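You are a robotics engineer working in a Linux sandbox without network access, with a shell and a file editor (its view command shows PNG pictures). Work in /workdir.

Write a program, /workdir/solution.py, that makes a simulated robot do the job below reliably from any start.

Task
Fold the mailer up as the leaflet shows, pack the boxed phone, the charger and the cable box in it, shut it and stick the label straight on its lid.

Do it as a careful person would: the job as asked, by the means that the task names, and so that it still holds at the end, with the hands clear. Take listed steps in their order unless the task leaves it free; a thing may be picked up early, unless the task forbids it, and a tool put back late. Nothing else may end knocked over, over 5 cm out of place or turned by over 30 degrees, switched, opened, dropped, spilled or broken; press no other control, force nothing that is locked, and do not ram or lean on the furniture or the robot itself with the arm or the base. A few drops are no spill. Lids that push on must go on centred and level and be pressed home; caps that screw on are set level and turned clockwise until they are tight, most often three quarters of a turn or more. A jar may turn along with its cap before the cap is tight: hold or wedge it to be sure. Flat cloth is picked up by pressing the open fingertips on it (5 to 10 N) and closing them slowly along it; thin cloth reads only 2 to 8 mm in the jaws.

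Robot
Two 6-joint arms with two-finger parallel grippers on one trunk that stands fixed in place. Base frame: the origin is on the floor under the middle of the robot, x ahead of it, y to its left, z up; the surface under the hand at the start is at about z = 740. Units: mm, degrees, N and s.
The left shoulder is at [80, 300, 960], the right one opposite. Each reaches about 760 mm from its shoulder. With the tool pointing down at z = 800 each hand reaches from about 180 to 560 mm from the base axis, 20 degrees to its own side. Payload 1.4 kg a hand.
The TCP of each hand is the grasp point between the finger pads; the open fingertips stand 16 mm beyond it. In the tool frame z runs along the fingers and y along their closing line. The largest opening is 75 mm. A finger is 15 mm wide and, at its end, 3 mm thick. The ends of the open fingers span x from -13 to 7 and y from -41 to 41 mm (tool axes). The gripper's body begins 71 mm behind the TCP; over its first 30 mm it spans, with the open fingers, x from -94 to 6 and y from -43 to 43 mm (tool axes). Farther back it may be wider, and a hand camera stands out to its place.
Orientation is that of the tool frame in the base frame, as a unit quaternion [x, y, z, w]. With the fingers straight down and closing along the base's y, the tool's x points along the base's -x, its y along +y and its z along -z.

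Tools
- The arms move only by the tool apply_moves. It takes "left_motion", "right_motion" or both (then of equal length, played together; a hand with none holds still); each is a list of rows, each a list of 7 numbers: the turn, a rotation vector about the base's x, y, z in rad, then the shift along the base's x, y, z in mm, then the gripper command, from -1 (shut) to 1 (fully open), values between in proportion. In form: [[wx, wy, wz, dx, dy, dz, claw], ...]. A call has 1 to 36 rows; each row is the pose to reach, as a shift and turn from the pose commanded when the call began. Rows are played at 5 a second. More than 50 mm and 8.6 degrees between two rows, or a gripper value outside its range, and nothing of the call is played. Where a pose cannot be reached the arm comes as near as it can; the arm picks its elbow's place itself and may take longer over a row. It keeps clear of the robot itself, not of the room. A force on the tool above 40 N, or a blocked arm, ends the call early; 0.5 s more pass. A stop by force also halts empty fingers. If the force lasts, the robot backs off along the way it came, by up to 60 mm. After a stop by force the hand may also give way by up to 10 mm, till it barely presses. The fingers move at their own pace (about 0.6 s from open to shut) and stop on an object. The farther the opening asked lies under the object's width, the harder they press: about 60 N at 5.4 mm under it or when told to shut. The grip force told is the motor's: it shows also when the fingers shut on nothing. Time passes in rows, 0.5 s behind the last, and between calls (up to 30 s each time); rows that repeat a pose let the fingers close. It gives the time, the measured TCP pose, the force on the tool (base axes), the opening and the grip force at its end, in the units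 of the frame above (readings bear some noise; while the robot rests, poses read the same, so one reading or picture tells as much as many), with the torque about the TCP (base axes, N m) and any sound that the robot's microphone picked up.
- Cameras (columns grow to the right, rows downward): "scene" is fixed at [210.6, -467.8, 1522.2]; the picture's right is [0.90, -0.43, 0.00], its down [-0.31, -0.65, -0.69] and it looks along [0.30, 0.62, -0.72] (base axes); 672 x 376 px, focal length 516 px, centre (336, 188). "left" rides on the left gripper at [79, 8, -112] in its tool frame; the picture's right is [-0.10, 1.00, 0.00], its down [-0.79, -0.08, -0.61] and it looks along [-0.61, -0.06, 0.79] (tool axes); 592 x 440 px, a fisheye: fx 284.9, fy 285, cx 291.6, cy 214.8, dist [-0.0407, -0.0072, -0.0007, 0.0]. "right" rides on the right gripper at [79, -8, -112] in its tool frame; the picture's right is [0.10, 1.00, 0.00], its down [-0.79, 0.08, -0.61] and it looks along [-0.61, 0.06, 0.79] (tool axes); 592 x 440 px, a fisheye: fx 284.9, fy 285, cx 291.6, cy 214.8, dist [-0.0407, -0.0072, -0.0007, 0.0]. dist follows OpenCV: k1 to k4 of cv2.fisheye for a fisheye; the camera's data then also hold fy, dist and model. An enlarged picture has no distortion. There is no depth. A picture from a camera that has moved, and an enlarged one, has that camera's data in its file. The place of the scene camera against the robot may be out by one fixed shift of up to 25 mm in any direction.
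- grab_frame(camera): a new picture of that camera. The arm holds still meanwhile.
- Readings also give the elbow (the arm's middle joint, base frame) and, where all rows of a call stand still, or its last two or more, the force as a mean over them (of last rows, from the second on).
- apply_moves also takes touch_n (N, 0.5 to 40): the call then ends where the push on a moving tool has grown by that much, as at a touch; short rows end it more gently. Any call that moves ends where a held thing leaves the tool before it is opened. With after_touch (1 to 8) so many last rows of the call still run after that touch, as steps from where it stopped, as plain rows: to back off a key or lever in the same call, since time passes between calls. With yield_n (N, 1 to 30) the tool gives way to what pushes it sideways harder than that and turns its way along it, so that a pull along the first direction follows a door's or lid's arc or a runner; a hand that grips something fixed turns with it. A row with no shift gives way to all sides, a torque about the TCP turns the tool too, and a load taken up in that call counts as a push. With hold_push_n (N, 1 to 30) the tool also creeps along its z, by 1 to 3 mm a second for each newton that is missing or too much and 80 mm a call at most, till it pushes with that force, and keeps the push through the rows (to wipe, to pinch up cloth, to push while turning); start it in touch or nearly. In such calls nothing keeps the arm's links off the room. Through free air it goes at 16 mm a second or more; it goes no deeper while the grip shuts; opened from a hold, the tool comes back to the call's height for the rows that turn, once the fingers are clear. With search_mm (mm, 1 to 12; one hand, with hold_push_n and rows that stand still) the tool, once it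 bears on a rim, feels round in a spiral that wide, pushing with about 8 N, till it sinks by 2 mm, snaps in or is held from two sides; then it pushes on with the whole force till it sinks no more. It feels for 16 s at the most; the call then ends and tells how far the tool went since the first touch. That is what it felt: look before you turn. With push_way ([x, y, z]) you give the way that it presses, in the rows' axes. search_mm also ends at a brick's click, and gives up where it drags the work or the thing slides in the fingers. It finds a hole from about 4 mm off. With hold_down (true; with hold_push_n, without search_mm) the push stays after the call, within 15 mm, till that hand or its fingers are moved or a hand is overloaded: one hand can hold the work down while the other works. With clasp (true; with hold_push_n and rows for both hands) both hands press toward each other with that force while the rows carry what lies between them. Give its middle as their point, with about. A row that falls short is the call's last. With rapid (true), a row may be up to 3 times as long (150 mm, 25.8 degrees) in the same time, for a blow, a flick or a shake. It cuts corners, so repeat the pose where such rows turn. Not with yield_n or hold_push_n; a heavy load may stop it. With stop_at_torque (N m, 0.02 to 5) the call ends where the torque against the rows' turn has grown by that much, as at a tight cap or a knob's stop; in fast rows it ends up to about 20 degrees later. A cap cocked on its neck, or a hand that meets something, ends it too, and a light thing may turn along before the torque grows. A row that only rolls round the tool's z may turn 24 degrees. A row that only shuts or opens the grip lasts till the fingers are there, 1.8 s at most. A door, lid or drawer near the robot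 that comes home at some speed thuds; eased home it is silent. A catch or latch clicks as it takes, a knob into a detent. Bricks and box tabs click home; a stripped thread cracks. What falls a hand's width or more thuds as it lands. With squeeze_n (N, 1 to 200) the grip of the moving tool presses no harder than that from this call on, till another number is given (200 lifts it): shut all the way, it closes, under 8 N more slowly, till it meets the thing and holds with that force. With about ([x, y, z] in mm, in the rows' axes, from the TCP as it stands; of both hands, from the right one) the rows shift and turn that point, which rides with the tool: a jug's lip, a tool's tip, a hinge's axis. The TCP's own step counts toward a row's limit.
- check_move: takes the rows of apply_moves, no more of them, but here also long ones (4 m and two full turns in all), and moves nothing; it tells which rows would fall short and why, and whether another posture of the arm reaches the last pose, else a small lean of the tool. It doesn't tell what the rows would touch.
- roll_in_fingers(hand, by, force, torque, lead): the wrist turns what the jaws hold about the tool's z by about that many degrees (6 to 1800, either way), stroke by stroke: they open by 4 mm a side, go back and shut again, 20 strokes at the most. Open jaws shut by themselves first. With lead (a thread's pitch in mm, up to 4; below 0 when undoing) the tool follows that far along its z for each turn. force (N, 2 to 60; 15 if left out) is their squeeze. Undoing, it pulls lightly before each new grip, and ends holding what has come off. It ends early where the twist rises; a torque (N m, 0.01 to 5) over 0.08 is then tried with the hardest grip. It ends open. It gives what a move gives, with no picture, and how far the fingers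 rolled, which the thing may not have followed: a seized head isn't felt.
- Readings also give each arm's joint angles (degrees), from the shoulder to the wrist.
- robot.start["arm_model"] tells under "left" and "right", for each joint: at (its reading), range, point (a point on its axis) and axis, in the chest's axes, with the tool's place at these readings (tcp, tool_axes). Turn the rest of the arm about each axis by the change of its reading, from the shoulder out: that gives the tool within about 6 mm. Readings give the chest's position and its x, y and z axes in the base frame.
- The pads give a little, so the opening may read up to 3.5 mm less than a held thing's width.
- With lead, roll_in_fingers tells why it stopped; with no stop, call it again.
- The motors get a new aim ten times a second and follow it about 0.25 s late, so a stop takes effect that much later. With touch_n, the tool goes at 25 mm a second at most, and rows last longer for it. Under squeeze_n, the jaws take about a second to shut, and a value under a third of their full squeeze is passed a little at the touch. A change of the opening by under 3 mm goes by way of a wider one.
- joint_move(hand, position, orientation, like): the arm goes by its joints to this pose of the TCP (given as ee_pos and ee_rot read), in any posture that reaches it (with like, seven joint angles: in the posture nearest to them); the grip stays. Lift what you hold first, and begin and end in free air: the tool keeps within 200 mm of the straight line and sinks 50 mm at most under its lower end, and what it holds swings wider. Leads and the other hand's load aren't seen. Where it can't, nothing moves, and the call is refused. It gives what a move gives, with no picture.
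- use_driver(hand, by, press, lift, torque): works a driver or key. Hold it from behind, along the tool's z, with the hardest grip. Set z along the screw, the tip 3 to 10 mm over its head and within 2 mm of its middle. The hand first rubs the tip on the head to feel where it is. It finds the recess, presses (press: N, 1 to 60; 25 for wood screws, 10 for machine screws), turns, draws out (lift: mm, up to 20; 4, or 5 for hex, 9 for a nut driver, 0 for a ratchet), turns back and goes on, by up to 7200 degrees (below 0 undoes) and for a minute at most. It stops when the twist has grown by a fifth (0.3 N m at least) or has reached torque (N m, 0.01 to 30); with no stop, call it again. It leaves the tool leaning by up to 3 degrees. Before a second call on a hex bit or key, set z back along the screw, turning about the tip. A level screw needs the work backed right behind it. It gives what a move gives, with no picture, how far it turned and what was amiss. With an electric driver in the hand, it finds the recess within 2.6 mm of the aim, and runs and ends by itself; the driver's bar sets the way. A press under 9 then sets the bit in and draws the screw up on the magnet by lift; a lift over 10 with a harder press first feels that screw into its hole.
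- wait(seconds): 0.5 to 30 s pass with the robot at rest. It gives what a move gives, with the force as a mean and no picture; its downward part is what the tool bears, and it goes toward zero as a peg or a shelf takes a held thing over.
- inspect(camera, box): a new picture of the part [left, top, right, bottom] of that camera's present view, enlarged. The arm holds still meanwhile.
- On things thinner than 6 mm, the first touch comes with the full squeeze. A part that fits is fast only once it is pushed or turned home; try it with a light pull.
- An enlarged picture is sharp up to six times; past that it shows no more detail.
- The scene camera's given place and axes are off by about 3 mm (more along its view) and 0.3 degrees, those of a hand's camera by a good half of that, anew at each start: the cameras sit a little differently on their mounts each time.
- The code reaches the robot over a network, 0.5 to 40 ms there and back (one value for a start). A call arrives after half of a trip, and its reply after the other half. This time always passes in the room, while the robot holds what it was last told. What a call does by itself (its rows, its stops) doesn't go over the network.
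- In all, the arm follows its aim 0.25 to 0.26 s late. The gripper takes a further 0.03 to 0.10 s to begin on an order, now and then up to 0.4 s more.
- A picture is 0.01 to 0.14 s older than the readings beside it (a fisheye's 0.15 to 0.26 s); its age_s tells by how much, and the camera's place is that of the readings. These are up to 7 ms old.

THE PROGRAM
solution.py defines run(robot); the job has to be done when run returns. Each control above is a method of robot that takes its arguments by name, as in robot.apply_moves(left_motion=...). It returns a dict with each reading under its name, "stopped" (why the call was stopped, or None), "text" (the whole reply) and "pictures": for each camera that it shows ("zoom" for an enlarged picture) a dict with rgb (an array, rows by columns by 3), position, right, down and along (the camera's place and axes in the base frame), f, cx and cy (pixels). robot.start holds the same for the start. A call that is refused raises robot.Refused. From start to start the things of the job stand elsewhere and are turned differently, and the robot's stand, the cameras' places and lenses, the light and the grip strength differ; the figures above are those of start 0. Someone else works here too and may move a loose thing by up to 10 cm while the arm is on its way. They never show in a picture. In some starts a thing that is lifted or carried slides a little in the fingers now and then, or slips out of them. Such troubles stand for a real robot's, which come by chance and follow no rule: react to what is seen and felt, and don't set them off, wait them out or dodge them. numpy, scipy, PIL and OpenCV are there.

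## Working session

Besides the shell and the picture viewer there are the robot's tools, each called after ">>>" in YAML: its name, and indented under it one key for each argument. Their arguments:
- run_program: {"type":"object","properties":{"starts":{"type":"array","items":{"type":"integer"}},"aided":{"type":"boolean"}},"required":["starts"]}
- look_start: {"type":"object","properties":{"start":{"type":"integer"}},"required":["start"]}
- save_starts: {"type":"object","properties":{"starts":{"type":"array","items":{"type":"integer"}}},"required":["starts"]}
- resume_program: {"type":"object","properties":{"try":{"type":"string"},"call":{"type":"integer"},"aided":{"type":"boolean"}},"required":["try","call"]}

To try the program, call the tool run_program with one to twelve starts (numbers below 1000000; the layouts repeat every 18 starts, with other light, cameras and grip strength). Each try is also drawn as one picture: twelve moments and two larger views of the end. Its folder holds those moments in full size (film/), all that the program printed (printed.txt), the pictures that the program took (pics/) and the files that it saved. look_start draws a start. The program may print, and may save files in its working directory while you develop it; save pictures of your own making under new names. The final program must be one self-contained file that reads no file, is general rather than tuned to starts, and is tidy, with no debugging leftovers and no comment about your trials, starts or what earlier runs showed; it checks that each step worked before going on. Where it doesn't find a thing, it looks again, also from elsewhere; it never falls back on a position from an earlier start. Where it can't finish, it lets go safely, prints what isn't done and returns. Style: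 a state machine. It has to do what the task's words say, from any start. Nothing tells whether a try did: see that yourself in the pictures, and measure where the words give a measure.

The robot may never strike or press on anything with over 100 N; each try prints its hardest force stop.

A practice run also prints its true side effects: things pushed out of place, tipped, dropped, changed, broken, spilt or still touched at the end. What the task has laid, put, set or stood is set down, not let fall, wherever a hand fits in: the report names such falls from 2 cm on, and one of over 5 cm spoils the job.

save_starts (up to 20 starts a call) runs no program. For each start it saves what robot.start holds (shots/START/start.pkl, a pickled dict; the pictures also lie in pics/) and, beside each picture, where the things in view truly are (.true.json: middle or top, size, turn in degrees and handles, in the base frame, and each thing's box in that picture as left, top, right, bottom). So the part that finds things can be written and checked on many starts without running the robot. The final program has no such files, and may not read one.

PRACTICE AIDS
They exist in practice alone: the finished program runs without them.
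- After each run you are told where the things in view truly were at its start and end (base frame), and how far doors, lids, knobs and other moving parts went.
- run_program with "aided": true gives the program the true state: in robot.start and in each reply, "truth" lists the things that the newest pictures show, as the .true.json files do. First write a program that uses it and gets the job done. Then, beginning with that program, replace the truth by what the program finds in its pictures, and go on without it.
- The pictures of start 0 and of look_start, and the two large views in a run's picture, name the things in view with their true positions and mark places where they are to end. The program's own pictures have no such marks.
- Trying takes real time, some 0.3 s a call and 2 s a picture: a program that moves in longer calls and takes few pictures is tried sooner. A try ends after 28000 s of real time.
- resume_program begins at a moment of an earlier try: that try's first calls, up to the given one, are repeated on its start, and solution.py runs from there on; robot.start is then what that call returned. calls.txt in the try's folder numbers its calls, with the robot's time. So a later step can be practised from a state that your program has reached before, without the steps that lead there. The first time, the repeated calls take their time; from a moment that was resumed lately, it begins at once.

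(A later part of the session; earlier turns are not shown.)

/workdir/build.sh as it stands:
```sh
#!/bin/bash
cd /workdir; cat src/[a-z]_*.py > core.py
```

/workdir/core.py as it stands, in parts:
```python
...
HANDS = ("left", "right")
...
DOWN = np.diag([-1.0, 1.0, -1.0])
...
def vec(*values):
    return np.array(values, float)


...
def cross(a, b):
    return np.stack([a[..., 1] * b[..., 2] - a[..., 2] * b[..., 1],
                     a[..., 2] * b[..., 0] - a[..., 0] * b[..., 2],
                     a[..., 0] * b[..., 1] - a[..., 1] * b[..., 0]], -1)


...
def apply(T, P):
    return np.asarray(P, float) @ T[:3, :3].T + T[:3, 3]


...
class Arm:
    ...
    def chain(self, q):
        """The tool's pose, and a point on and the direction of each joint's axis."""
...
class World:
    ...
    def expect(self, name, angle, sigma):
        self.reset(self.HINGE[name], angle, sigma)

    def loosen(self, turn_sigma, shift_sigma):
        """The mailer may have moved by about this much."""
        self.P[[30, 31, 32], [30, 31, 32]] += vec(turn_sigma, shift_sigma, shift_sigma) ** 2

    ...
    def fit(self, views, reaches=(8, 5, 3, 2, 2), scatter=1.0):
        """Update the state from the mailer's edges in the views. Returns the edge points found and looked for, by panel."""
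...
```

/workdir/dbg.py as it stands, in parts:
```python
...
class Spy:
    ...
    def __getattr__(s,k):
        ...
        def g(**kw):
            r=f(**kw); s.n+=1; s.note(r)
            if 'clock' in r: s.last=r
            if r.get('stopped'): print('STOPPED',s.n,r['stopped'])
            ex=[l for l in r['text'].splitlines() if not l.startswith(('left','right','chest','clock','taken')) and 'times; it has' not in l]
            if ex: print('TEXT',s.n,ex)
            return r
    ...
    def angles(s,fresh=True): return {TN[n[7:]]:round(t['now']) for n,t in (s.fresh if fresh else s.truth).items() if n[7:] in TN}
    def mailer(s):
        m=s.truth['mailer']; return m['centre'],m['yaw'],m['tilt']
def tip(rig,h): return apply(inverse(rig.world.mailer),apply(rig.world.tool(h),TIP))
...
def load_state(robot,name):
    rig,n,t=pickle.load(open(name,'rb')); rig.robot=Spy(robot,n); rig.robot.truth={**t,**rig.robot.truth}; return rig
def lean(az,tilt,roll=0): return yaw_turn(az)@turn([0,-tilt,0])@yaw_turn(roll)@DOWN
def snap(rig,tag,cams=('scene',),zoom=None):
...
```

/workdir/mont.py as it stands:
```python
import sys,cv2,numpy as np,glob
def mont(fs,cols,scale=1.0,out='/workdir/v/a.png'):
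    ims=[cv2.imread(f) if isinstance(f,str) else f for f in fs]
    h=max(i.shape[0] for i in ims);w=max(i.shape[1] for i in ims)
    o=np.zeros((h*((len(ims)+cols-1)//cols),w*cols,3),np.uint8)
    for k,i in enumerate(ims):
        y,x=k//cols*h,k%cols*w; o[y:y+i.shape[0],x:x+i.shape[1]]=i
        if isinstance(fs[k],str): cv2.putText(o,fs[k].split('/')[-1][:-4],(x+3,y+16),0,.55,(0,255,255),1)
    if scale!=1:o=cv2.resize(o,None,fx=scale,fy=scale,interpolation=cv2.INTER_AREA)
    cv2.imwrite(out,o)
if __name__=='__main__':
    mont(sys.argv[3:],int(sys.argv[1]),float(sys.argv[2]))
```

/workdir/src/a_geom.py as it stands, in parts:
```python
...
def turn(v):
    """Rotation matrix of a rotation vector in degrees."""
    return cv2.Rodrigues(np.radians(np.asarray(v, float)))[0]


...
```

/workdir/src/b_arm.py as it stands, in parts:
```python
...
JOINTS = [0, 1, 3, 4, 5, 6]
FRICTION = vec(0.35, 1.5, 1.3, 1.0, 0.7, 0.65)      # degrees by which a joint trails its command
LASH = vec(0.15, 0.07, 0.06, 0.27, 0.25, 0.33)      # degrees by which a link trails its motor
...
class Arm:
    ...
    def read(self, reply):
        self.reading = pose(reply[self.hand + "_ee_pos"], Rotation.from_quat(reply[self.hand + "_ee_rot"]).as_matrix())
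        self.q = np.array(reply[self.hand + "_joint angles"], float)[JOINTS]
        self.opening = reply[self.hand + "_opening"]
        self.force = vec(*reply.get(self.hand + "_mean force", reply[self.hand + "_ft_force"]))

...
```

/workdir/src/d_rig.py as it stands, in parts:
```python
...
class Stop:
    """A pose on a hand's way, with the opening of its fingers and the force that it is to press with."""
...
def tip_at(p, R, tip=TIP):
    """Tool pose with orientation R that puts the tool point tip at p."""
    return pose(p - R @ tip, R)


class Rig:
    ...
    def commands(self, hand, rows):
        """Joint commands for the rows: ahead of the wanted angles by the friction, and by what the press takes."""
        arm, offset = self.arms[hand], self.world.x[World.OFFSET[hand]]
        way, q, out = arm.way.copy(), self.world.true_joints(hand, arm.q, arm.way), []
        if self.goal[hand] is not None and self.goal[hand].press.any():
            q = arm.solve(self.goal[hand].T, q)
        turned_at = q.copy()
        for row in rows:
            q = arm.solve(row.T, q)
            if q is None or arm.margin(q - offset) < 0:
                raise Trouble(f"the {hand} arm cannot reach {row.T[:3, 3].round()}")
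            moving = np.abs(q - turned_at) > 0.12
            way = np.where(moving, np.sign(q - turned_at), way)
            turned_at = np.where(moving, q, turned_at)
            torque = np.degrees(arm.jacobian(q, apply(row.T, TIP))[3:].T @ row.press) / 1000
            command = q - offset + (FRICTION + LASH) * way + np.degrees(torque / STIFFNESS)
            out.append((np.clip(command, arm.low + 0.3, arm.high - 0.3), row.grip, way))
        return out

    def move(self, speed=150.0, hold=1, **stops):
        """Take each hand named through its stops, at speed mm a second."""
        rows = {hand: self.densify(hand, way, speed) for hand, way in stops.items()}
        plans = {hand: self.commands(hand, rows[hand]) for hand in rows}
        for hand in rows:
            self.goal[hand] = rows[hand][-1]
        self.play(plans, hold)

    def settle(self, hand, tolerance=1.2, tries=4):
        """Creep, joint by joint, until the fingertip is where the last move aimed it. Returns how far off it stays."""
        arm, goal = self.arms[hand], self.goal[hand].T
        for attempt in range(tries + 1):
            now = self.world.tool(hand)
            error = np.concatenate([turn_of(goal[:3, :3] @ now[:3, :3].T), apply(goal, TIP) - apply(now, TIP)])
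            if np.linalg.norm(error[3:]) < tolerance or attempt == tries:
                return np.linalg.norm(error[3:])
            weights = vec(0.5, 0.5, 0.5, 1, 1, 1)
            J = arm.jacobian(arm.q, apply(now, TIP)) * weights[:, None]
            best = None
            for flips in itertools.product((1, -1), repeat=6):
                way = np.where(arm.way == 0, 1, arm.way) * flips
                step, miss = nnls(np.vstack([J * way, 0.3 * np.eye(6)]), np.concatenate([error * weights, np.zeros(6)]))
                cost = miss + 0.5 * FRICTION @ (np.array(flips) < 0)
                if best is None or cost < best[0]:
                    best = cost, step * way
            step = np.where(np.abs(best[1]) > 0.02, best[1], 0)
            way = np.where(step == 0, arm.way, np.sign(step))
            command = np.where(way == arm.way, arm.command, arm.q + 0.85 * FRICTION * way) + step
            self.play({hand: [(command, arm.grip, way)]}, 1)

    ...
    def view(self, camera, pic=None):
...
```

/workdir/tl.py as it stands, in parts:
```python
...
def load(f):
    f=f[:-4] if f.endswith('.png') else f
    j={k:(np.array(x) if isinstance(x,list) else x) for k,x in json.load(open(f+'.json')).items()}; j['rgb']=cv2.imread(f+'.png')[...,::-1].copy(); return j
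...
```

```bash
cd /workdir; cat > t6.py <<'EOF'
from core import *
import pickle
np.set_printoptions(precision=2,suppress=True,linewidth=170)
for s,h in ((10,'left'),):
    log,arms=pickle.load(open(f'runs/009_start{s}/fr.pkl','rb'))
    for tag,d in log[:40]:
        c,q,w,f,t=d[h]; print(f'{tag:6}',''.join('+' if x>0 else '-' for x in w),c-q,f.round(0))
for s in (10,7,15):
    log,arms=pickle.load(open(f'runs/009_start{s}/fr.pkl','rb'))
    for h in HANDS:
        for k in range(4):
            idx=[i for i,(t,d) in enumerate(log) if t=='move']+[len(log)]
            L=[(d[h][0]-d[h][1],d[h][2]) for t,d in log[idx[k]:idx[k+1]] if t in('slow','fast','mid')]
            E=np.array([l[0] for l in L]); W=np.array([l[1] for l in L])
            p=np.array([E[W[:,j]>0,j].mean() for j in range(6)]); n=np.array([E[W[:,j]<0,j].mean() for j in range(6)])
            sd=(E-np.where(W>0,p,n)).std(0)
            print(s,h[0],k,'fr',(p-n)/2,'sag',(p+n)/2,'sd',sd)
EOF
python t6.py
```

```text
move   +++--- [ 0.49  0.62  0.9  -0.85 -0.45 -0.61] [ 0. -0.  3.]
pre    -+-+-- [-0.51  0.82 -0.8   0.45 -0.65 -0.61] [-6.  1. -0.]
slow   +-+-++ [ 0.59 -0.88  0.6  -0.45  0.85  0.69] [ 6. -0.  1.]
fast   -+-+-- [-0.51  0.82 -1.    0.65 -0.75 -0.91] [-7.  1.  0.]
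mid    +-+-++ [ 0.29 -1.18  1.   -0.85  0.75  0.69] [ 6. -0.  0.]
creep  +-+-++ [ 0.41 -1.3   1.12 -0.87  0.67  0.61] [ 7. -1. -0.]
creep  +-+-++ [ 0.53 -0.92  0.44 -0.19  0.69  0.73] [ 7. -1. -0.]
creep  +-+-++ [ 0.55 -1.04  0.56 -0.31  0.81  0.85] [ 6. -1.  0.]
rev    -+-+-- [ 0.43 -0.52  0.11 -0.06  0.56  0.62] [ 2.  1. -1.]
rev    -+-+-- [ 0.31  0.01 -0.35  0.19  0.32  0.39] [-2.  2. -1.]
rev    -+-+-- [ 0.19  0.53 -0.8   0.54  0.17  0.16] [-2.  2. -2.]
rev    -+-+-- [ 0.06  0.96 -1.16  0.59 -0.07 -0.06] [-5.  3. -0.]
rev    -+-+-- [-0.06  0.78 -0.81  0.34 -0.32 -0.29] [-5.  3. -0.]
rev    -+-+-- [-0.08  1.01 -1.07  0.39 -0.46 -0.42] [-5.  3. -1.]
rev    -+-+-- [-0.2   1.13 -1.22  0.54 -0.71 -0.65] [-7.  4. -1.]
rev    -+-+-- [-0.13  0.96 -1.08  0.49 -0.45 -0.57] [-7.  2. -0.]
wait   -+-+-- [-0.13  0.86 -0.88  0.49 -0.45 -0.57] [-6.  2. -1.]
pre    --+-++ [-0.43 -1.34  1.12 -0.81  0.65  0.73] [ 5. -4.  0.]
slow   ++-+-- [ 0.47  0.96 -0.98  0.49 -0.65 -0.77] [-5.  3. -2.]
fast   --+-++ [-0.33 -1.14  1.02 -1.01  0.95  1.03] [ 4. -3.  0.]
mid    ++-+-- [ 0.37  0.96 -1.08  0.69 -0.85 -0.97] [-6.  3. -1.]
back   --+-++ [-0.33 -1.24  0.82 -0.61  0.75  0.83] [ 6. -3. -0.]
move   -+--++ [-0.35  1.02 -0.93 -1.08  0.56  1.03] [-8. -1.  0.]
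pre    ++-+-- [ 0.45  1.12 -1.03  0.62 -0.74 -0.67] [-10.   1.  -1.]
slow   --+-++ [-0.45 -1.48  1.07 -1.18  0.56  0.83] [ 8. -0.  1.]
fast   ++-+-- [ 0.25  0.92 -1.13  0.82 -0.84 -0.87] [-7.  0. -1.]
mid    --+-++ [-0.45 -1.38  0.97 -0.88  0.46  0.83] [ 7. -1.  0.]
creep  --+-++ [-0.57 -1.5   1.09 -0.9   0.38  0.55] [ 4. -0.  0.]
creep  --+-++ [-0.49 -1.42  0.61 -0.52  0.5   0.57] [ 8. -1. -0.]
creep  --+-++ [-0.41 -1.54  0.73 -0.64  0.62  0.59] [ 8. -1. -1.]
rev    ++-+-- [-0.29 -1.01  0.27 -0.29  0.37  0.36] [ 4.  0. -0.]
rev    ++-+-- [-0.27 -0.49 -0.18  0.06  0.13  0.13] [ 1.  0. -2.]
rev    ++-+-- [-0.14  0.04 -0.64  0.41 -0.02  0.01] [-1. -1. -1.]
rev    ++-+-- [-0.02  0.46 -0.99  0.66 -0.16 -0.22] [-5.  0. -2.]
rev    ++-+-- [ 0.    0.99 -0.95  0.61 -0.41 -0.45] [-7.  0. -1.]
rev    ++-+-- [ 0.02  1.01 -1.1   0.76 -0.65 -0.68] [-9.  1. -1.]
rev    ++-+-- [ 0.15  1.14 -1.16  0.71 -0.7  -0.5 ] [-8.  0. -2.]
rev    ++-+-- [ 0.27  0.96 -0.81  0.46 -0.44 -0.53] [-8.  1. -2.]
wait   ++-+-- [ 0.17  0.96 -0.71  0.46 -0.44 -0.53] [-6.  0. -0.]
pre    +-+--+ [ 0.37 -1.44  0.89 -0.94 -0.64  0.87] [ 8.  1. -0.]
10 l 0 fr [0.43 0.99 0.95 0.69 0.8  0.84] sag [ 0.01 -0.08 -0.07 -0.08  0.05 -0.04] sd [0.11 0.1  0.14 0.18 0.08 0.13]
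10 l 1 fr [0.32 1.19 1.06 0.91 0.69 0.84] sag [-0.07 -0.14 -0.09 -0.1  -0.11 -0.  ] sd [0.05 0.12 0.06 0.1  0.09 0.12]
10 l 2 fr [0.23 1.38 1.07 0.98 0.71 0.86] sag [-0.01 -0.17 -0.08 -0.15  0.01  0.15] sd [0.09 0.09 0.18 0.19 0.15 0.11]
10 l 3 fr [0.44 0.88 1.02 0.92 0.85 0.9 ] sag [ 0.01 -0.08 -0.22  0.03 -0.04  0.05] sd [0.07 0.05 0.07 0.12 0.09 0.13]
10 r 0 fr [0.39 1.09 0.85 0.72 0.79 0.76] sag [-0.01 -0.11 -0.03 -0.16  0.06  0.04] sd [0.07 0.08 0.05 0.09 0.07 0.13]
10 r 1 fr [0.32 1.39 1.1  1.11 0.92 0.78] sag [ 0.05 -0.09 -0.18 -0.16 -0.1   0.07] sd [0.07 0.05 0.18 0.23 0.09 0.08]
10 r 2 fr [0.18 1.43 0.85 1.27 0.73 0.8 ] sag [-0.07 -0.19 -0.08 -0.2  -0.02  0.08] sd [0.17 0.03 0.16 0.07 0.16 0.1 ]
10 r 3 fr [0.4  1.05 0.95 0.98 1.   0.76] sag [-0.08 -0.09 -0.12 -0.13 -0.09  0.13] sd [0.07 0.05 0.18 0.21 0.1  0.12]
7 l 0 fr [0.39 1.02 1.   0.87 0.78 0.73] sag [ 0.07 -0.   -0.17  0.03  0.03  0.06] sd [0.08 0.12 0.08 0.05 0.13 0.04]
7 l 1 fr [0.27 1.24 1.21 1.17 0.66 0.76] sag [-0.03 -0.15 -0.11 -0.07 -0.11  0.02] sd [0.09 0.15 0.23 0.17 0.14 0.08]
7 l 2 fr [0.17 1.37 1.07 1.07 0.74 0.78] sag [ 0.08 -0.14 -0.34  0.04  0.05  0.1 ] sd [0.09 0.03 0.23 0.22 0.04 0.04]
7 l 3 fr [0.31 1.02 1.15 1.07 0.82 0.75] sag [ 0.08 -0.09 -0.12 -0.1  -0.05 -0.02] sd [0.04 0.09 0.11 0.09 0.12 0.17]
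7 r 0 fr [0.44 0.96 0.9  0.57 0.67 0.74] sag [-0.08 -0.17 -0.22  0.04 -0.03 -0.06] sd [0.13 0.14 0.05 0.08 0.07 0.13]
7 r 1 fr [0.26 1.24 1.05 0.78 0.66 0.73] sag [ 0.16 -0.27  0.01 -0.2   0.07  0.16] sd [0.11 0.05 0.08 0.07 0.14 0.13]
7 r 2 fr [0.17 1.55 1.22 0.93 0.72 0.7 ] sag [-0.01 -0.21 -0.06 -0.17 -0.06  0.06] sd [0.15 0.09 0.18 0.17 0.12 0.06]
7 r 3 fr [0.35 1.03 1.1  0.8  0.91 0.68] sag [-0.13  0.03 -0.21 -0.04 -0.17 -0.02] sd [0.12 0.11 0.18 0.25 0.13 0.07]
15 l 0 fr [0.39 1.02 1.   0.81 0.7  0.79] sag [-0.   -0.13 -0.25  0.11 -0.02 -0.09] sd [0.08 0.08 0.12 0.09 0.12 0.16]
15 l 1 fr [0.25 1.24 1.23 1.12 0.74 0.84] sag [-0.16 -0.15 -0.08 -0.04 -0.15 -0.13] sd [0.08 0.23 0.34 0.18 0.15 0.13]
15 l 2 fr [0.27 1.43 1.43 1.25 0.8  0.85] sag [ 0.02 -0.15 -0.09 -0.08  0.    0.04] sd [0.16 0.09 0.23 0.26 0.17 0.08]
15 l 3 fr [0.3  0.98 1.12 1.05 0.85 0.83] sag [ 0.09 -0.06 -0.14 -0.01 -0.   -0.02] sd [0.13 0.14 0.18 0.17 0.12 0.16]
15 r 0 fr [0.35 0.99 0.83 0.76 0.85 0.88] sag [ 0.1  -0.12  0.15 -0.34  0.1   0.17] sd [0.09 0.26 0.16 0.13 0.1  0.07]
15 r 1 fr [0.3  1.12 1.06 1.15 0.95 0.86] sag [-0.   -0.13 -0.18 -0.12 -0.04  0.1 ] sd [0.1  0.17 0.24 0.21 0.1  0.19]
15 r 2 fr [0.28 1.28 0.78 1.4  0.75 0.91] sag [-0.05 -0.02 -0.1  -0.32 -0.02  0.16] sd [0.13 0.16 0.49 0.33 0.05 0.07]
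15 r 3 fr [0.33 0.9  0.97 1.09 1.11 0.94] sag [-0.04 -0.04 -0.13 -0.   -0.02  0.08] sd [0.11 0.12 0.19 0.15 0.11 0.07]
```

```bash
cd /workdir
cat > t7.py <<'EOF'
from core import *
import pickle
np.set_printoptions(precision=3,suppress=True,linewidth=170)
D=[]
for s in (10,7,15):
    log,arms=pickle.load(open(f'runs/009_start{s}/fr.pkl','rb'))
    for h in HANDS:
        a=arms[h]
        for t,d in log:
            if t in('slow','pre','mid','back'):
                c,q,w,f,tq=d[h]; T,P,A=a.chain(q)
                lever=lambda p: cross(A,p-P)[:,2]/1000
                com=apply(T,[-30,0,-110])
                L=np.array([lever(P[2])*(np.arange(6)<2),lever(P[3])*(np.arange(6)<3),lever(com)])
                D.append((c-q,w,L))
E=np.array([d[0] for d in D]); W=np.array([d[1] for d in D]); L=np.array([d[2] for d in D])
for j in range(6):
    l=L[:,2,j]
    for nm,A in (('const',np.column_stack([W[:,j]])),('com',np.column_stack([W[:,j],W[:,j]*abs(l),l])),('all',np.column_stack([W[:,j],W[:,j]*abs(l),W[:,j]*abs(L[:,1,j]),l,np.ones(len(l))]))):
        x=np.linalg.lstsq(A,E[:,j],rcond=None)[0]; print(j,nm,x,(E[:,j]-A@x).std().round(3),l.min().round(2),l.max().round(2))
EOF
python t7.py
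```

```text
0 const [0.376] 0.126 0.0 0.0
0 com [0.376 0.    0.   ] 0.126 0.0 0.0
0 all [ 0.376  0.     0.     0.    -0.018] 0.126 0.0 0.0
1 const [1.094] 0.288 -0.5 -0.25
1 com [0.673 1.156 0.322] 0.267 -0.5 -0.25
1 all [0.543 0.228 1.447 0.329 0.001] 0.266 -0.5 -0.25
2 const [0.968] 0.254 -0.33 -0.2
2 com [0.777 0.73  0.466] 0.253 -0.33 -0.2
2 all [  5.556   2.733 -22.751  -0.118  -0.168] 0.25 -0.33 -0.2
3 const [0.893] 0.288 -0.09 0.03
3 com [0.702 4.051 1.552] 0.268 -0.09 0.03
3 all [ 0.704  4.077 -0.     0.623 -0.067] 0.266 -0.09 0.03
4 const [0.736] 0.179 -0.02 0.01
4 com [0.649 9.359 5.554] 0.16 -0.02 0.01
4 all [ 0.649  9.358 -0.     5.51  -0.001] 0.16 -0.02 0.01
5 const [0.729] 0.149 -0.01 0.0
5 com [ 0.732 -1.16   3.944] 0.148 -0.01 0.0
5 all [ 0.731 -1.138 -0.     4.28   0.006] 0.148 -0.01 0.0
```

```bash
cd /workdir; python - <<'EOF'
import re
s=open('src/b_arm.py').read()
s=s.replace("FRICTION = vec(0.35, 1.5, 1.3, 1.0, 0.7, 0.65) ","FRICTION = vec(0.38, 1.1, 0.97, 0.86, 0.72, 0.72)")
s=s.replace("LASH =","SAG = vec(0, -0.11, -0.12, -0.07, 0, 0)             # degrees of command that the arm's weight takes\nLASH =")
open('src/b_arm.py','w').write(s)
s=open('src/d_rig.py').read()
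s=s.replace("command = q - offset + (FRICTION + LASH) * way","command = q - offset + SAG + (FRICTION + LASH) * way")
s=s.replace("arm.q + 0.85 * FRICTION * way","arm.q + SAG + FRICTION * way")
open('src/d_rig.py','w').write(s)
EOF
./build.sh
cat > solution.py <<'EOF'
import sys; sys.path.insert(0,'/workdir')
from dbg import *
def run(robot):
    rig=load_state(robot,'/workdir/runs/006_start10/s0.pkl'); w=rig.world; robot=rig.robot
    rig.scene=robot.grab_frame(camera='scene')['pictures']['scene']
    M=w.mailer; P=lambda *p: apply(M,p)
    RL=lean(-45,25,0); RR=turn([15,0,0])@DOWN
    rig.move(right=[Stop(tip_at(P(152,-80,20),RR))],left=[Stop(tip_at(P(0,-20,15),RL))])
    print(rig.settle('left'),rig.settle('right'))
    w.fit([rig.view(c) for c in HANDS]); M=w.mailer
    rig.move(speed=50,right=[Stop(tip_at(P(152,-80,4),RR))],left=[Stop(tip_at(P(0,-20,1.5),RL))])
    print(tip(rig,'left'),tip(rig,'right'),rig.settle('right'))
    rig.move(speed=30,right=[Stop(tip_at(P(151,-80,-4),RR))],left=[Stop(tip_at(P(0,-20,1.5),RL),0,(0,0,-12))])
    snap(rig,'down',('right',))
    rig.move(speed=30,right=[Stop(tip_at(P(143,-80,-1.5),RR))])
    snap(rig,'edge',('right','scene'))
    def arc(a,r): return Stop(tip_at(P(93+r*np.cos(np.radians(a)),-80,r*np.sin(np.radians(a))),RR))
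    rig.move(speed=30,right=[arc(10,49),arc(20,47)]); snap(rig,'20',('right','scene'))
    rig.move(speed=50,right=[arc(35,44),arc(50,40)]); snap(rig,'50',('right',))
    RR=turn([40,0,0])@DOWN
    rig.move(speed=50,right=[arc(70,40),arc(90,40)]); snap(rig,'90',('right','scene'))
    rig.move(speed=50,right=[arc(70,40),arc(50,40),arc(35,70)]); snap(rig,'rel',('right','scene'))
    rig.move(speed=80,right=[arc(35,45),arc(70,40),arc(90,40),arc(110,40),arc(130,40)]); snap(rig,'130',('right',))
    rig.move(speed=80,right=[arc(110,40),arc(90,40),arc(70,40),arc(50,70)]); snap(rig,'rel',('right','scene'))
    robot.wait(seconds=10); snap(rig,'10s',('right',))
    rig.move(speed=80,right=[arc(50,45),arc(70,40),arc(90,40),arc(110,40),arc(130,40),arc(150,40),arc(160,40)]); snap(rig,'160',('right',))
    rig.move(speed=80,right=[arc(140,40),arc(110,40),arc(90,40),arc(70,40),arc(50,70)]); snap(rig,'rel',('right','scene'))
    robot.wait(seconds=10); snap(rig,'10s',('right',))
EOF
```

```text
(no output)
```

>>> resume_program:
  try: "006_start10"
  call: 9
  aided: true

```text
start 10: the program ran to its end; ended at 59 s after 41 calls; force stops 0; side effects: wm box is still touched; picture: runs/010_start10/film.png
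truly, at the start (base frame, mm): mailer middle [359.0, -2.0, 741.0], turned -91.0 degrees; boxed phone middle [293.0, 288.0, 750.0], turned -84.0 degrees; mailer inside top [363.0, -2.0, 743.0], turned -91.0 degrees; charger middle [450.0, 286.0, 753.0], turned 91.0 degrees; cable box middle [505.0, 185.0, 749.0], turned 11.0 degrees; label middle [465.0, -295.0, 815.0], turned -103.0 degrees; mailer right outer wall middle [357.0, -128.0, 741.0], turned to -0.0 degrees (shut 90.0, open 0.0); mailer left inner wall middle [363.0, 190.0, 741.0], turned to 0.0 degrees (shut 90.0, open 0.0); mailer right front ear middle [272.0, -118.0, 741.0], turned to -0.0 degrees (shut 90.0, open 0.0); mailer right wall top middle [357.0, -160.0, 741.0], turned to 0.0 degrees (shut 90.0, open 0.0); mailer left wall top middle [362.0, 157.0, 741.0], turned to 0.0 degrees (shut 90.0, open 0.0); mailer front wall middle [273.0, 0.0, 741.0], turned to 0.0 degrees (shut 90.0, open 0.0); mailer right inner wall middle [356.0, -193.0, 741.0], turned to 0.0 degrees (shut 90.0, open 0.0); mailer left outer wall middle [362.0, 124.0, 741.0], turned to -0.0 degrees (shut 90.0, open 0.0); mailer left front ear middle [276.0, 118.0, 741.0], turned to -0.0 degrees (shut 90.0, open 0.0); mailer right back ear middle [443.0, -121.0, 741.0], turned to 0.0 degrees (shut 90.0, open 0.0)
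truly, at the end (base frame, mm): mailer middle [360.0, -2.0, 741.0], turned -91.0 degrees; boxed phone middle [293.0, 288.0, 750.0], turned -84.0 degrees; mailer inside top [364.0, -2.0, 743.0], turned -91.0 degrees; cable box middle [505.0, 185.0, 749.0], turned 11.0 degrees; label middle [465.0, -295.0, 815.0], turned -103.0 degrees; mailer front wall middle [273.0, 0.0, 741.0], turned to 0.0 degrees (shut 90.0, open 0.0); mailer right front ear middle [272.0, -118.0, 742.0], turned to 0.5 degrees (shut 90.0, open 0.0); mailer right wall top middle [357.0, -161.0, 742.0], turned to -0.0 degrees (shut 90.0, open 0.0); mailer right outer wall middle [358.0, -128.0, 741.0], turned to 0.0 degrees (shut 90.0, open 0.0); mailer right inner wall middle [356.0, -193.0, 742.0], turned to -0.0 degrees (shut 90.0, open 0.0); mailer back wall middle [447.0, -3.0, 741.0], turned to -0.0 degrees (shut 90.0, open 0.0); mailer left outer wall middle [362.0, 124.0, 741.0], turned to 0.0 degrees (shut 90.0, open 0.0); mailer left front ear middle [276.0, 118.0, 742.0], turned to 0.0 degrees (shut 90.0, open 0.0); mailer left wall top middle [363.0, 157.0, 742.0], turned to -0.0 degrees (shut 90.0, open 0.0); mailer left back ear middle [448.0, 115.0, 741.0], turned to 0.0 degrees (shut 90.0, open 0.0); mailer right back ear middle [443.0, -122.0, 741.0], turned to 0.0 degrees (shut 90.0, open 0.0)
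truly, parts that move: mailer right outer wall turns from 90 (shut) to 0 (open) degrees: -0 at the start, -0 to -0 on the way, 0 at the end; mailer left inner wall turns from 90 (shut) to 0 (open) degrees: 0 at the start, 0 to 0 on the way, 0 at the end; mailer right front ear turns from 90 (shut) to 0 (open) degrees: -0 at the start, -0 to 0.5 on the way, 0.5 at the end; mailer right wall top turns from 90 (shut) to 0 (open) degrees: 0 at the start, 0 to 0 on the way, -0 at the end; mailer left wall top turns from 90 (shut) to 0 (open) degrees: 0 at the start, 0 to 0 on the way, -0 at the end; mailer front wall turns from 90 (shut) to 0 (open) degrees: 0 at the start, 0 to 0 on the way, 0 at the end; mailer right inner wall turns from 90 (shut) to 0 (open) degrees: 0 at the start, 0 to 0 on the way, -0 at the end; mailer left outer wall turns from 90 (shut) to 0 (open) degrees: -0 at the start, -0 to -0 on the way, 0 at the end
1.1772369550894006 0.9441048685838733
[ -0.6 -22.7   3.2] [154.1 -83.5   2.9] 0.7299366723330701
down 22 {} ([360.0, -2.0, 741.0], -91.0, 0) L [ -1.5 -24.8   1.4] [-6.3  3.2 15.5] R [153.2 -83.2  -1.9] [ 1.7 -2.5  8.7]
edge 25 {} ([360.0, -2.0, 741.0], -91.0, 0) L [ -1.5 -24.8   1.4] [-5.5  2.6 15.5] R [147.3 -80.8  -1.6] [-3.6 -4.9  2.8]
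20 28 {} ([360.0, -2.0, 741.0], -91.0, 0) L [ -1.5 -24.8   1.4] [-6.2  3.4 16.1] R [136.4 -78.1  17.1] [ 0.1 -0.6 -4.5]
50 30 {} ([360.0, -2.0, 741.0], -91.0, 0) L [ -1.4 -24.8   1.4] [-4.4  3.7 15.8] R [118.4 -79.   31.7] [ 0.3 -1.5 -4.8]
90 33 {} ([360.0, -2.0, 741.0], -91.0, 0) L [ -1.4 -24.8   1.4] [-5.8  3.8 14.1] R [ 94.6 -74.4  39.3] [ 1.4 -1.  -4.3]
rel 36 {} ([360.0, -2.0, 741.0], -91.0, 0) L [ -1.4 -24.8   1.4] [-5.7  3.1 15.7] R [150.4 -77.8  40.9] [-0.2  2.1 -4.7]
130 38 {} ([360.0, -2.0, 741.0], -91.0, 0) L [ -1.4 -24.7   1.4] [-6.3  1.8 15.5] R [ 66.4 -78.8  31.8] [-2.2 -3.1  3.1]
rel 41 {} ([360.0, -2.0, 741.0], -91.0, 0) L [ -1.4 -24.7   1.4] [-5.6  2.9 15.5] R [138.1 -76.5  54.2] [-0.3  2.2 -4.1]
10s 43 {} ([360.0, -2.0, 741.0], -91.0, 0) L [ -1.4 -24.7   1.4] [-5.6  2.9 15.5] R [138.1 -76.5  54.2] [-0.3  2.2 -4.1]
160 45 {} ([360.0, -2.0, 741.0], -91.0, 0) L [ -1.3 -24.6   1.4] [-4.5  2.7 15.8] R [ 54.6 -78.7  14.8] [-2.8 -4.1  3.4]
rel 48 {} ([360.0, -2.0, 741.0], -91.0, 0) L [ -1.3 -24.6   1.3] [-4.5  3.2 15.8] R [138.  -75.7  54.4] [-0.5  1.4 -5.1]
10s 50 {} ([360.0, -2.0, 741.0], -91.0, 0) L [ -1.3 -24.6   1.3] [-4.5  3.2 15.8] R [138.  -75.7  54.4] [-0.5  1.4 -5.1]
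```

```bash
cd /workdir; ls runs/010_start10/pics | grep png | tr '\n' ' '; cd runs/010_start10/pics; python /workdir/mont.py 2 1.2 $(ls *right.png | sed -n 3,5p) $(ls *zoom.png | head -1); ls -la v 2>/dev/null | head -3
```

```text
012_right.png 013_scene.png 019_left.png 020_right.png 027_right.png 029_right.png 030_zoom.png 032_right.png 033_zoom.png 035_right.png 038_right.png 039_zoom.png 041_right.png 042_zoom.png 044_right.png 047_right.png 048_zoom.png 051_right.png 053_right.png 055_right.png 056_zoom.png 059_right.png 
```

View /workdir/v/a.png

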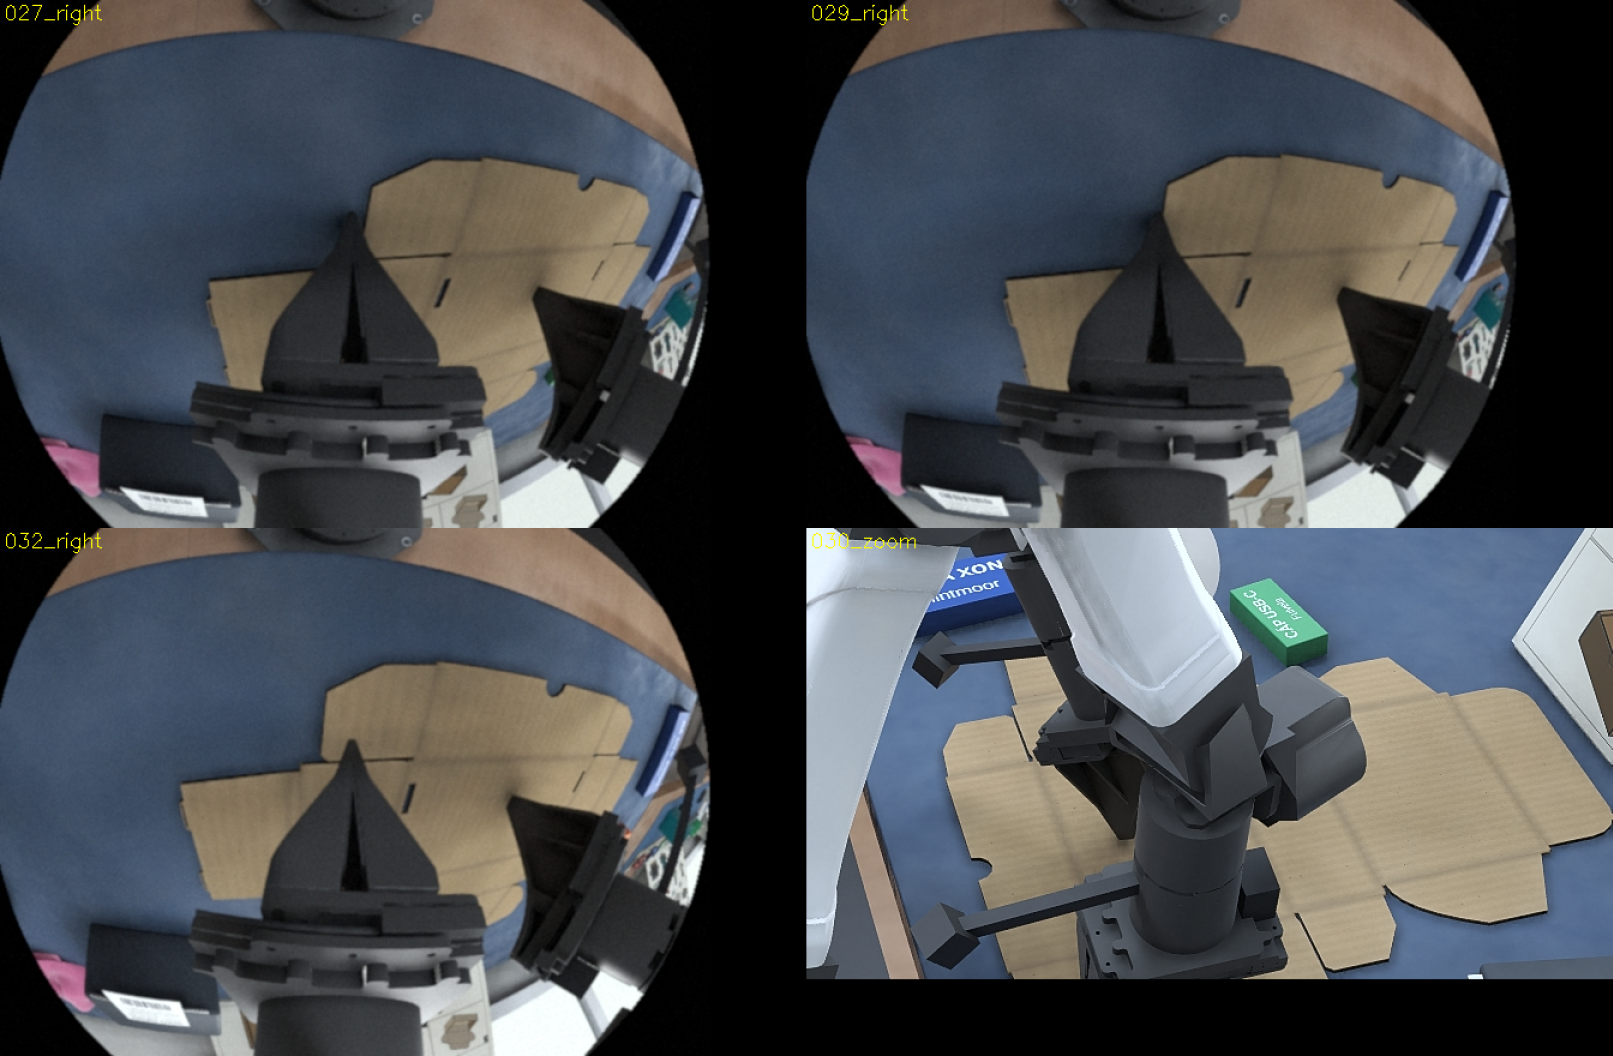

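```bash
cd /workdir; cat > solution.py <<'EOF'
import sys; sys.path.insert(0,'/workdir')
from dbg import *
def run(robot):
    rig=load_state(robot,'/workdir/runs/006_start10/s0.pkl'); w=rig.world; robot=rig.robot
    M=w.mailer; P=lambda *p: apply(M,p)
    RL=lean(-45,25,0); RR=turn([15,0,0])@DOWN
    rig.move(right=[Stop(tip_at(P(152,-80,20),RR))],left=[Stop(tip_at(P(0,-20,15),RL))])
    rig.settle('left'),rig.settle('right')
    w.fit([rig.view(c) for c in HANDS]); M=w.mailer
    rig.move(speed=50,left=[Stop(tip_at(P(0,-20,1.5),RL)),Stop(tip_at(P(0,-20,1.5),RL),0,(0,0,-18))])
    def say(tag): print(tag,robot.n,robot.angles().get('front earR'),robot.mailer(),'R',tip(rig,'right'),rig.arms['right'].force)
    for tilt,push in ((15,8),(15,16),(40,8),(40,14),(60,8),(60,14)):
        RR=turn([tilt,0,0])@DOWN; S=lambda u,z,f=0: Stop(tip_at(P(u,-80,z),RR),0,M[:3,:3]@vec(-f,0,0))
        try:
            rig.move(speed=100,right=[S(158,25),S(151,5)]); rig.settle('right')
            rig.move(speed=30,right=[S(150,-3)]); say(f'{tilt} {push} down')
            rig.move(speed=30,right=[S(147,-1),S(147,-1,push)]); say('   push')
            rig.move(speed=30,right=[S(146.5,6,push)]); say('   up')
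            rig.move(speed=30,right=[S(145,14,push)]); say('   up')
            robot.grab_frame(camera='right'); say('   pic')
            rig.move(speed=60,right=[S(160,20)])
        except Trouble as e: rig.move(speed=60,right=[S(160,20)])
EOF
```

```text
(no output)
```

>>> resume_program:
  try: "006_start10"
  call: 9
  aided: true

```text
start 10: the program ran to its end; ended at 82 s after 71 calls; force stops 1, the hardest at 40 N; side effects: wm box is still touched; picture: runs/011_start10/film.png
truly, at the start (base frame, mm): mailer middle [359.0, -2.0, 741.0], turned -91.0 degrees; boxed phone middle [293.0, 288.0, 750.0], turned -84.0 degrees; mailer inside top [363.0, -2.0, 743.0], turned -91.0 degrees; charger middle [450.0, 286.0, 753.0], turned 91.0 degrees; cable box middle [505.0, 185.0, 749.0], turned 11.0 degrees; label middle [465.0, -295.0, 815.0], turned -103.0 degrees; mailer right outer wall middle [357.0, -128.0, 741.0], turned to -0.0 degrees (shut 90.0, open 0.0); mailer left inner wall middle [363.0, 190.0, 741.0], turned to 0.0 degrees (shut 90.0, open 0.0); mailer right front ear middle [272.0, -118.0, 741.0], turned to -0.0 degrees (shut 90.0, open 0.0); mailer right wall top middle [357.0, -160.0, 741.0], turned to 0.0 degrees (shut 90.0, open 0.0); mailer left wall top middle [362.0, 157.0, 741.0], turned to 0.0 degrees (shut 90.0, open 0.0); mailer front wall middle [273.0, 0.0, 741.0], turned to 0.0 degrees (shut 90.0, open 0.0); mailer right inner wall middle [356.0, -193.0, 741.0], turned to 0.0 degrees (shut 90.0, open 0.0); mailer left outer wall middle [362.0, 124.0, 741.0], turned to -0.0 degrees (shut 90.0, open 0.0); mailer left front ear middle [276.0, 118.0, 741.0], turned to -0.0 degrees (shut 90.0,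 open 0.0); mailer right back ear middle [443.0, -121.0, 741.0], turned to 0.0 degrees (shut 90.0, open 0.0)
truly, at the end (base frame, mm): mailer middle [364.0, 7.0, 741.0], turned -93.0 degrees; boxed phone middle [293.0, 288.0, 750.0], turned -84.0 degrees; mailer inside top [368.0, 7.0, 743.0], turned -93.0 degrees; cable box middle [505.0, 185.0, 749.0], turned 11.0 degrees; label middle [465.0, -295.0, 815.0], turned -103.0 degrees; mailer front wall middle [277.0, 12.0, 742.0], turned to 0.2 degrees (shut 90.0, open 0.0); mailer right inner wall middle [353.0, -184.0, 742.0], turned to -0.0 degrees (shut 90.0, open 0.0); mailer right wall top middle [355.0, -151.0, 742.0], turned to -0.0 degrees (shut 90.0, open 0.0); mailer right front ear middle [271.0, -106.0, 742.0], turned to 1.1 degrees (shut 90.0, open 0.0); mailer right outer wall middle [357.0, -119.0, 742.0], turned to 0.2 degrees (shut 90.0, open 0.0); mailer back wall middle [451.0, 2.0, 741.0], turned to -0.0 degrees (shut 90.0, open 0.0); mailer left outer wall middle [371.0, 133.0, 742.0], turned to 0.1 degrees (shut 90.0, open 0.0); mailer left front ear middle [285.0, 130.0, 742.0], turned to 0.0 degrees (shut 90.0, open 0.0); mailer right back ear middle [442.0, -116.0, 742.0], turned to 0.2 degrees (shut 90.0, open 0.0); mailer left wall top middle [373.0, 166.0, 742.0], turned to -0.1 degrees (shut 90.0, open 0.0); mailer left back ear middle [456.0, 120.0, 742.0], turned to 0.0 degrees (shut 90.0, open 0.0)
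truly, parts that move: mailer right outer wall turns from 90 (shut) to 0 (open) degrees: -0 at the start, -0 to 0.4 on the way, 0.2 at the end; mailer left inner wall turns from 90 (shut) to 0 (open) degrees: 0 at the start, 0 to 0 on the way, 0 at the end; mailer right front ear turns from 90 (shut) to 0 (open) degrees: -0 at the start, -0 to 7.8 on the way, 1.1 at the end; mailer right wall top turns from 90 (shut) to 0 (open) degrees: 0 at the start, 0 to 0 on the way, -0 at the end; mailer left wall top turns from 90 (shut) to 0 (open) degrees: 0 at the start, -0.1 to 0 on the way, -0.1 at the end; mailer front wall turns from 90 (shut) to 0 (open) degrees: 0 at the start, 0 to 0.3 on the way, 0.2 at the end; mailer right inner wall turns from 90 (shut) to 0 (open) degrees: 0 at the start, 0 to 0 on the way, -0 at the end; mailer left outer wall turns from 90 (shut) to 0 (open) degrees: -0 at the start, -0 to 0.1 on the way, 0.1 at the end
e hardest at 40 N']
40 14 down 53 1 ([364.0, 8.0, 741.0], -93.0, 0) R [154.5 -76.5  -1.7] [-4.4 -2.1  7.9]
TEXT 54 ['stops so far: 1, the hardest at 40 N']
   push 54 1 ([364.0, 8.0, 741.0], -93.0, 0) R [123.4 -86.8  18.6] [-0.9 -1.2  1.6]
TEXT 55 ['stops so far: 1, the hardest at 40 N']
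   up 55 1 ([364.0, 8.0, 741.0], -93.0, 0) R [122.2 -85.4  28.2] [ 0.9 -1.6 -4.3]
TEXT 56 ['stops so far: 1, the hardest at 40 N']
   up 56 1 ([364.0, 8.0, 741.0], -93.0, 0) R [120.5 -84.7  36.7] [ 1.3 -0.4 -4.7]
   pic 57 1 ([364.0, 8.0, 741.0], -93.0, 0) R [120.5 -84.7  36.7] [ 1.3 -0.4 -4.7]
TEXT 58 ['stops so far: 1, the hardest at 40 N']
TEXT 59 ['the right forearm leant on something, up to 4 N', 'stops so far: 1, the hardest at 40 N']
TEXT 60 ['stops so far: 1, the hardest at 40 N']
TEXT 61 ['stops so far: 1, the hardest at 40 N']
TEXT 62 ['stops so far: 1, the hardest at 40 N']
TEXT 63 ['stops so far: 1, the hardest at 40 N']
TEXT 64 ['stops so far: 1, the hardest at 40 N']
60 8 down 64 1 ([364.0, 8.0, 741.0], -93.0, 0) R [154.4 -75.1  -1.3] [-1.9  2.   3.9]
TEXT 65 ['stops so far: 1, the hardest at 40 N']
   push 65 1 ([364.0, 8.0, 741.0], -93.0, 0) R [144.2 -87.6   4.6] [ 0.9 -1.9  0.5]
TEXT 66 ['stops so far: 1, the hardest at 40 N']
   up 66 1 ([364.0, 8.0, 741.0], -93.0, 0) R [143.  -86.7  15. ] [ 2.5 -2.2 -3.4]
TEXT 67 ['stops so far: 1, the hardest at 40 N']
   up 67 1 ([364.0, 8.0, 741.0], -93.0, 0) R [142.  -87.   22.4] [ 2.6 -2.5 -5.8]
   pic 68 1 ([364.0, 8.0, 741.0], -93.0, 0) R [142.  -87.   22.4] [ 2.6 -2.5 -5.8]
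TEXT 69 ['stops so far: 1, the hardest at 40 N']
TEXT 70 ['stops so far: 1, the hardest at 40 N']
TEXT 71 ['stops so far: 1, the hardest at 40 N']
TEXT 72 ['stops so far: 1, the hardest at 40 N']
TEXT 73 ['stops so far: 1, the hardest at 40 N']
TEXT 74 ['stops so far: 1, the hardest at 40 N']
TEXT 75 ['stops so far: 1, the hardest at 40 N']
60 14 down 75 1 ([364.0, 7.0, 741.0], -93.0, 0) R [155.3 -74.   -1.9] [-3.2 -0.8  5.9]
TEXT 76 ['stops so far: 1, the hardest at 40 N']
   push 76 1 ([364.0, 7.0, 741.0], -93.0, 0) R [136.6 -88.1  14.9] [-2.3 -0.4  3.2]
TEXT 77 ['stops so far: 1, the hardest at 40 N']
   up 77 1 ([364.0, 7.0, 741.0], -93.0, 0) R [135.5 -88.9  24.2] [ 2.3 -2.  -4.6]
TEXT 78 ['stops so far: 1, the hardest at 40 N']
   up 78 1 ([364.0, 7.0, 741.0], -93.0, 0) R [134.  -89.   32.4] [ 2.  -1.5 -4.8]
   pic 79 1 ([364.0, 7.0, 741.0], -93.0, 0) R [134.  -89.   32.4] [ 2.  -1.5 -4.8]
TEXT 80 ['stops so far: 1, the hardest at 40 N']
```

```bash
cd /workdir; grep -v "stops so far: 1, the hardest at 40 N'\]$" runs/011_start10/printed.txt | head -40; sed -i "s/'clock','taken'))/'clock','taken','stops so far','stopped in'))/" dbg.py
```

```text
15 8 down 25 0 ([359.0, -2.0, 741.0], -91.0, 0) R [152.6 -84.4  -1.5] [ 1.1 -2.7  6.7]
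   push 26 0 ([360.0, -2.0, 741.0], -91.0, 0) R [146.5 -80.4  -0.2] [ -6.4 -11.3   2.8]
   up 27 8 ([360.0, -2.0, 741.0], -91.0, 0) R [145.  -78.6   7.1] [-1.  -8.3 -4.1]
   up 28 0 ([360.0, -2.0, 741.0], -91.0, 0) R [108.3 -66.8  30.4] [ 0.9 -0.9 -3. ]
   pic 29 0 ([360.0, -2.0, 741.0], -91.0, 0) R [108.3 -66.8  30.4] [ 0.9 -0.9 -3. ]
15 16 down 35 0 ([360.0, -2.0, 741.0], -91.0, 0) R [152.7 -83.5  -1.6] [ 0.8 -1.8  8.5]
STOPPED 36 stopped in row 5 (left hand): the force on the tool passed its limit at 40 N (the readings are from after the stop); the commanded pose is now the measured one
TEXT 36 ['stops so far: 1, the hardest at 40 N', 'stopped in row 5 (left hand): the force on the tool passed its limit at 40 N (the readings are from after the stop); the commanded pose is now the measured one']
40 8 down 42 1 ([364.0, 8.0, 741.0], -94.0, 0) R [154.7 -76.8  -2.6] [-4.6  0.8  4.7]
   push 43 1 ([364.0, 8.0, 741.0], -94.0, 0) R [136.2 -83.3   7. ] [ 1.6 -1.8  1.2]
   up 44 1 ([364.0, 8.0, 741.0], -94.0, 0) R [134.8 -80.7  17.3] [ 4.1 -2.  -5.2]
   up 45 1 ([364.0, 8.0, 741.0], -94.0, 0) R [133.7 -81.   25.6] [ 2.6 -1.4 -4.6]
   pic 46 1 ([364.0, 8.0, 741.0], -94.0, 0) R [133.7 -81.   25.6] [ 2.6 -1.4 -4.6]
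40 14 down 53 1 ([364.0, 8.0, 741.0], -93.0, 0) R [154.5 -76.5  -1.7] [-4.4 -2.1  7.9]
   push 54 1 ([364.0, 8.0, 741.0], -93.0, 0) R [123.4 -86.8  18.6] [-0.9 -1.2  1.6]
   up 55 1 ([364.0, 8.0, 741.0], -93.0, 0) R [122.2 -85.4  28.2] [ 0.9 -1.6 -4.3]
   up 56 1 ([364.0, 8.0, 741.0], -93.0, 0) R [120.5 -84.7  36.7] [ 1.3 -0.4 -4.7]
   pic 57 1 ([364.0, 8.0, 741.0], -93.0, 0) R [120.5 -84.7  36.7] [ 1.3 -0.4 -4.7]
60 8 down 64 1 ([364.0, 8.0, 741.0], -93.0, 0) R [154.4 -75.1  -1.3] [-1.9  2.   3.9]
   push 65 1 ([364.0, 8.0, 741.0], -93.0, 0) R [144.2 -87.6   4.6] [ 0.9 -1.9  0.5]
   up 66 1 ([364.0, 8.0, 741.0], -93.0, 0) R [143.  -86.7  15. ] [ 2.5 -2.2 -3.4]
   up 67 1 ([364.0, 8.0, 741.0], -93.0, 0) R [142.  -87.   22.4] [ 2.6 -2.5 -5.8]
   pic 68 1 ([364.0, 8.0, 741.0], -93.0, 0) R [142.  -87.   22.4] [ 2.6 -2.5 -5.8]
60 14 down 75 1 ([364.0, 7.0, 741.0], -93.0, 0) R [155.3 -74.   -1.9] [-3.2 -0.8  5.9]
   push 76 1 ([364.0, 7.0, 741.0], -93.0, 0) R [136.6 -88.1  14.9] [-2.3 -0.4  3.2]
   up 77 1 ([364.0, 7.0, 741.0], -93.0, 0) R [135.5 -88.9  24.2] [ 2.3 -2.  -4.6]
   up 78 1 ([364.0, 7.0, 741.0], -93.0, 0) R [134.  -89.   32.4] [ 2.  -1.5 -4.8]
   pic 79 1 ([364.0, 7.0, 741.0], -93.0, 0) R [134.  -89.   32.4] [ 2.  -1.5 -4.8]
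```

```bash
cd /workdir; cat > solution.py <<'EOF'
import sys; sys.path.insert(0,'/workdir')
from dbg import *
def run(robot):
    rig=load_state(robot,'/workdir/runs/006_start10/s0.pkl'); w=rig.world; robot=rig.robot
    M=w.mailer; P=lambda *p: apply(M,p)
    RL=lean(-45,25,0); RR=turn([15,0,0])@DOWN
    rig.move(right=[Stop(tip_at(P(152,-80,20),RR))],left=[Stop(tip_at(P(0,-30,15),RL))])
    rig.settle('left'),rig.settle('right')
    w.fit([rig.view(c) for c in HANDS]); M=w.mailer
    rig.move(speed=50,left=[Stop(tip_at(P(0,-30,1.5),RL)),Stop(tip_at(P(0,-30,1.5),RL),0,(0,0,-15))])
    def ang(): return robot.fresh['mailer right front ear']['now']
    for tilt,push in ((0,5),(15,3),(15,6),(30,6),(45,3),(45,6)):
        RR=turn([tilt,0,0])@DOWN; S=lambda u,z,f=0: Stop(tip_at(P(u,-80,z),RR),0,M[:3,:3]@vec(-f,0,0))
        try:
            rig.move(speed=100,right=[S(158,25),S(150,6)]); w.loosen(1,2); w.expect('front earR',0,3); w.fit([rig.view('right')]); M=w.mailer
            rig.move(speed=100,right=[S(150,4)]); rig.settle('right')
            rig.move(speed=30,right=[S(149,-3),S(143,-3)]); print(tilt,push,robot.mailer(),tip(rig,'right'))
            rig.move(speed=30,right=[S(147,-2,push)]); out=[]
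            for z in (0,2,4,6,8,11,14,18,22):
                rig.move(speed=30,right=[S(94+np.sqrt(53**2-z*z),z,push)]); t=tip(rig,'right'); out.append(f'{t[0]:.1f},{t[2]:.1f}:{53.3*np.sin(np.radians(ang())):.1f}')
                if z>5 and ang()<2: break
            print('   ',' '.join(out),rig.arms['right'].force)
            rig.move(speed=60,right=[S(160,20)]); print('    rest',ang())
        except Trouble as e: rig.move(speed=60,right=[S(160,20)])
EOF
```

```text
(no output)
```

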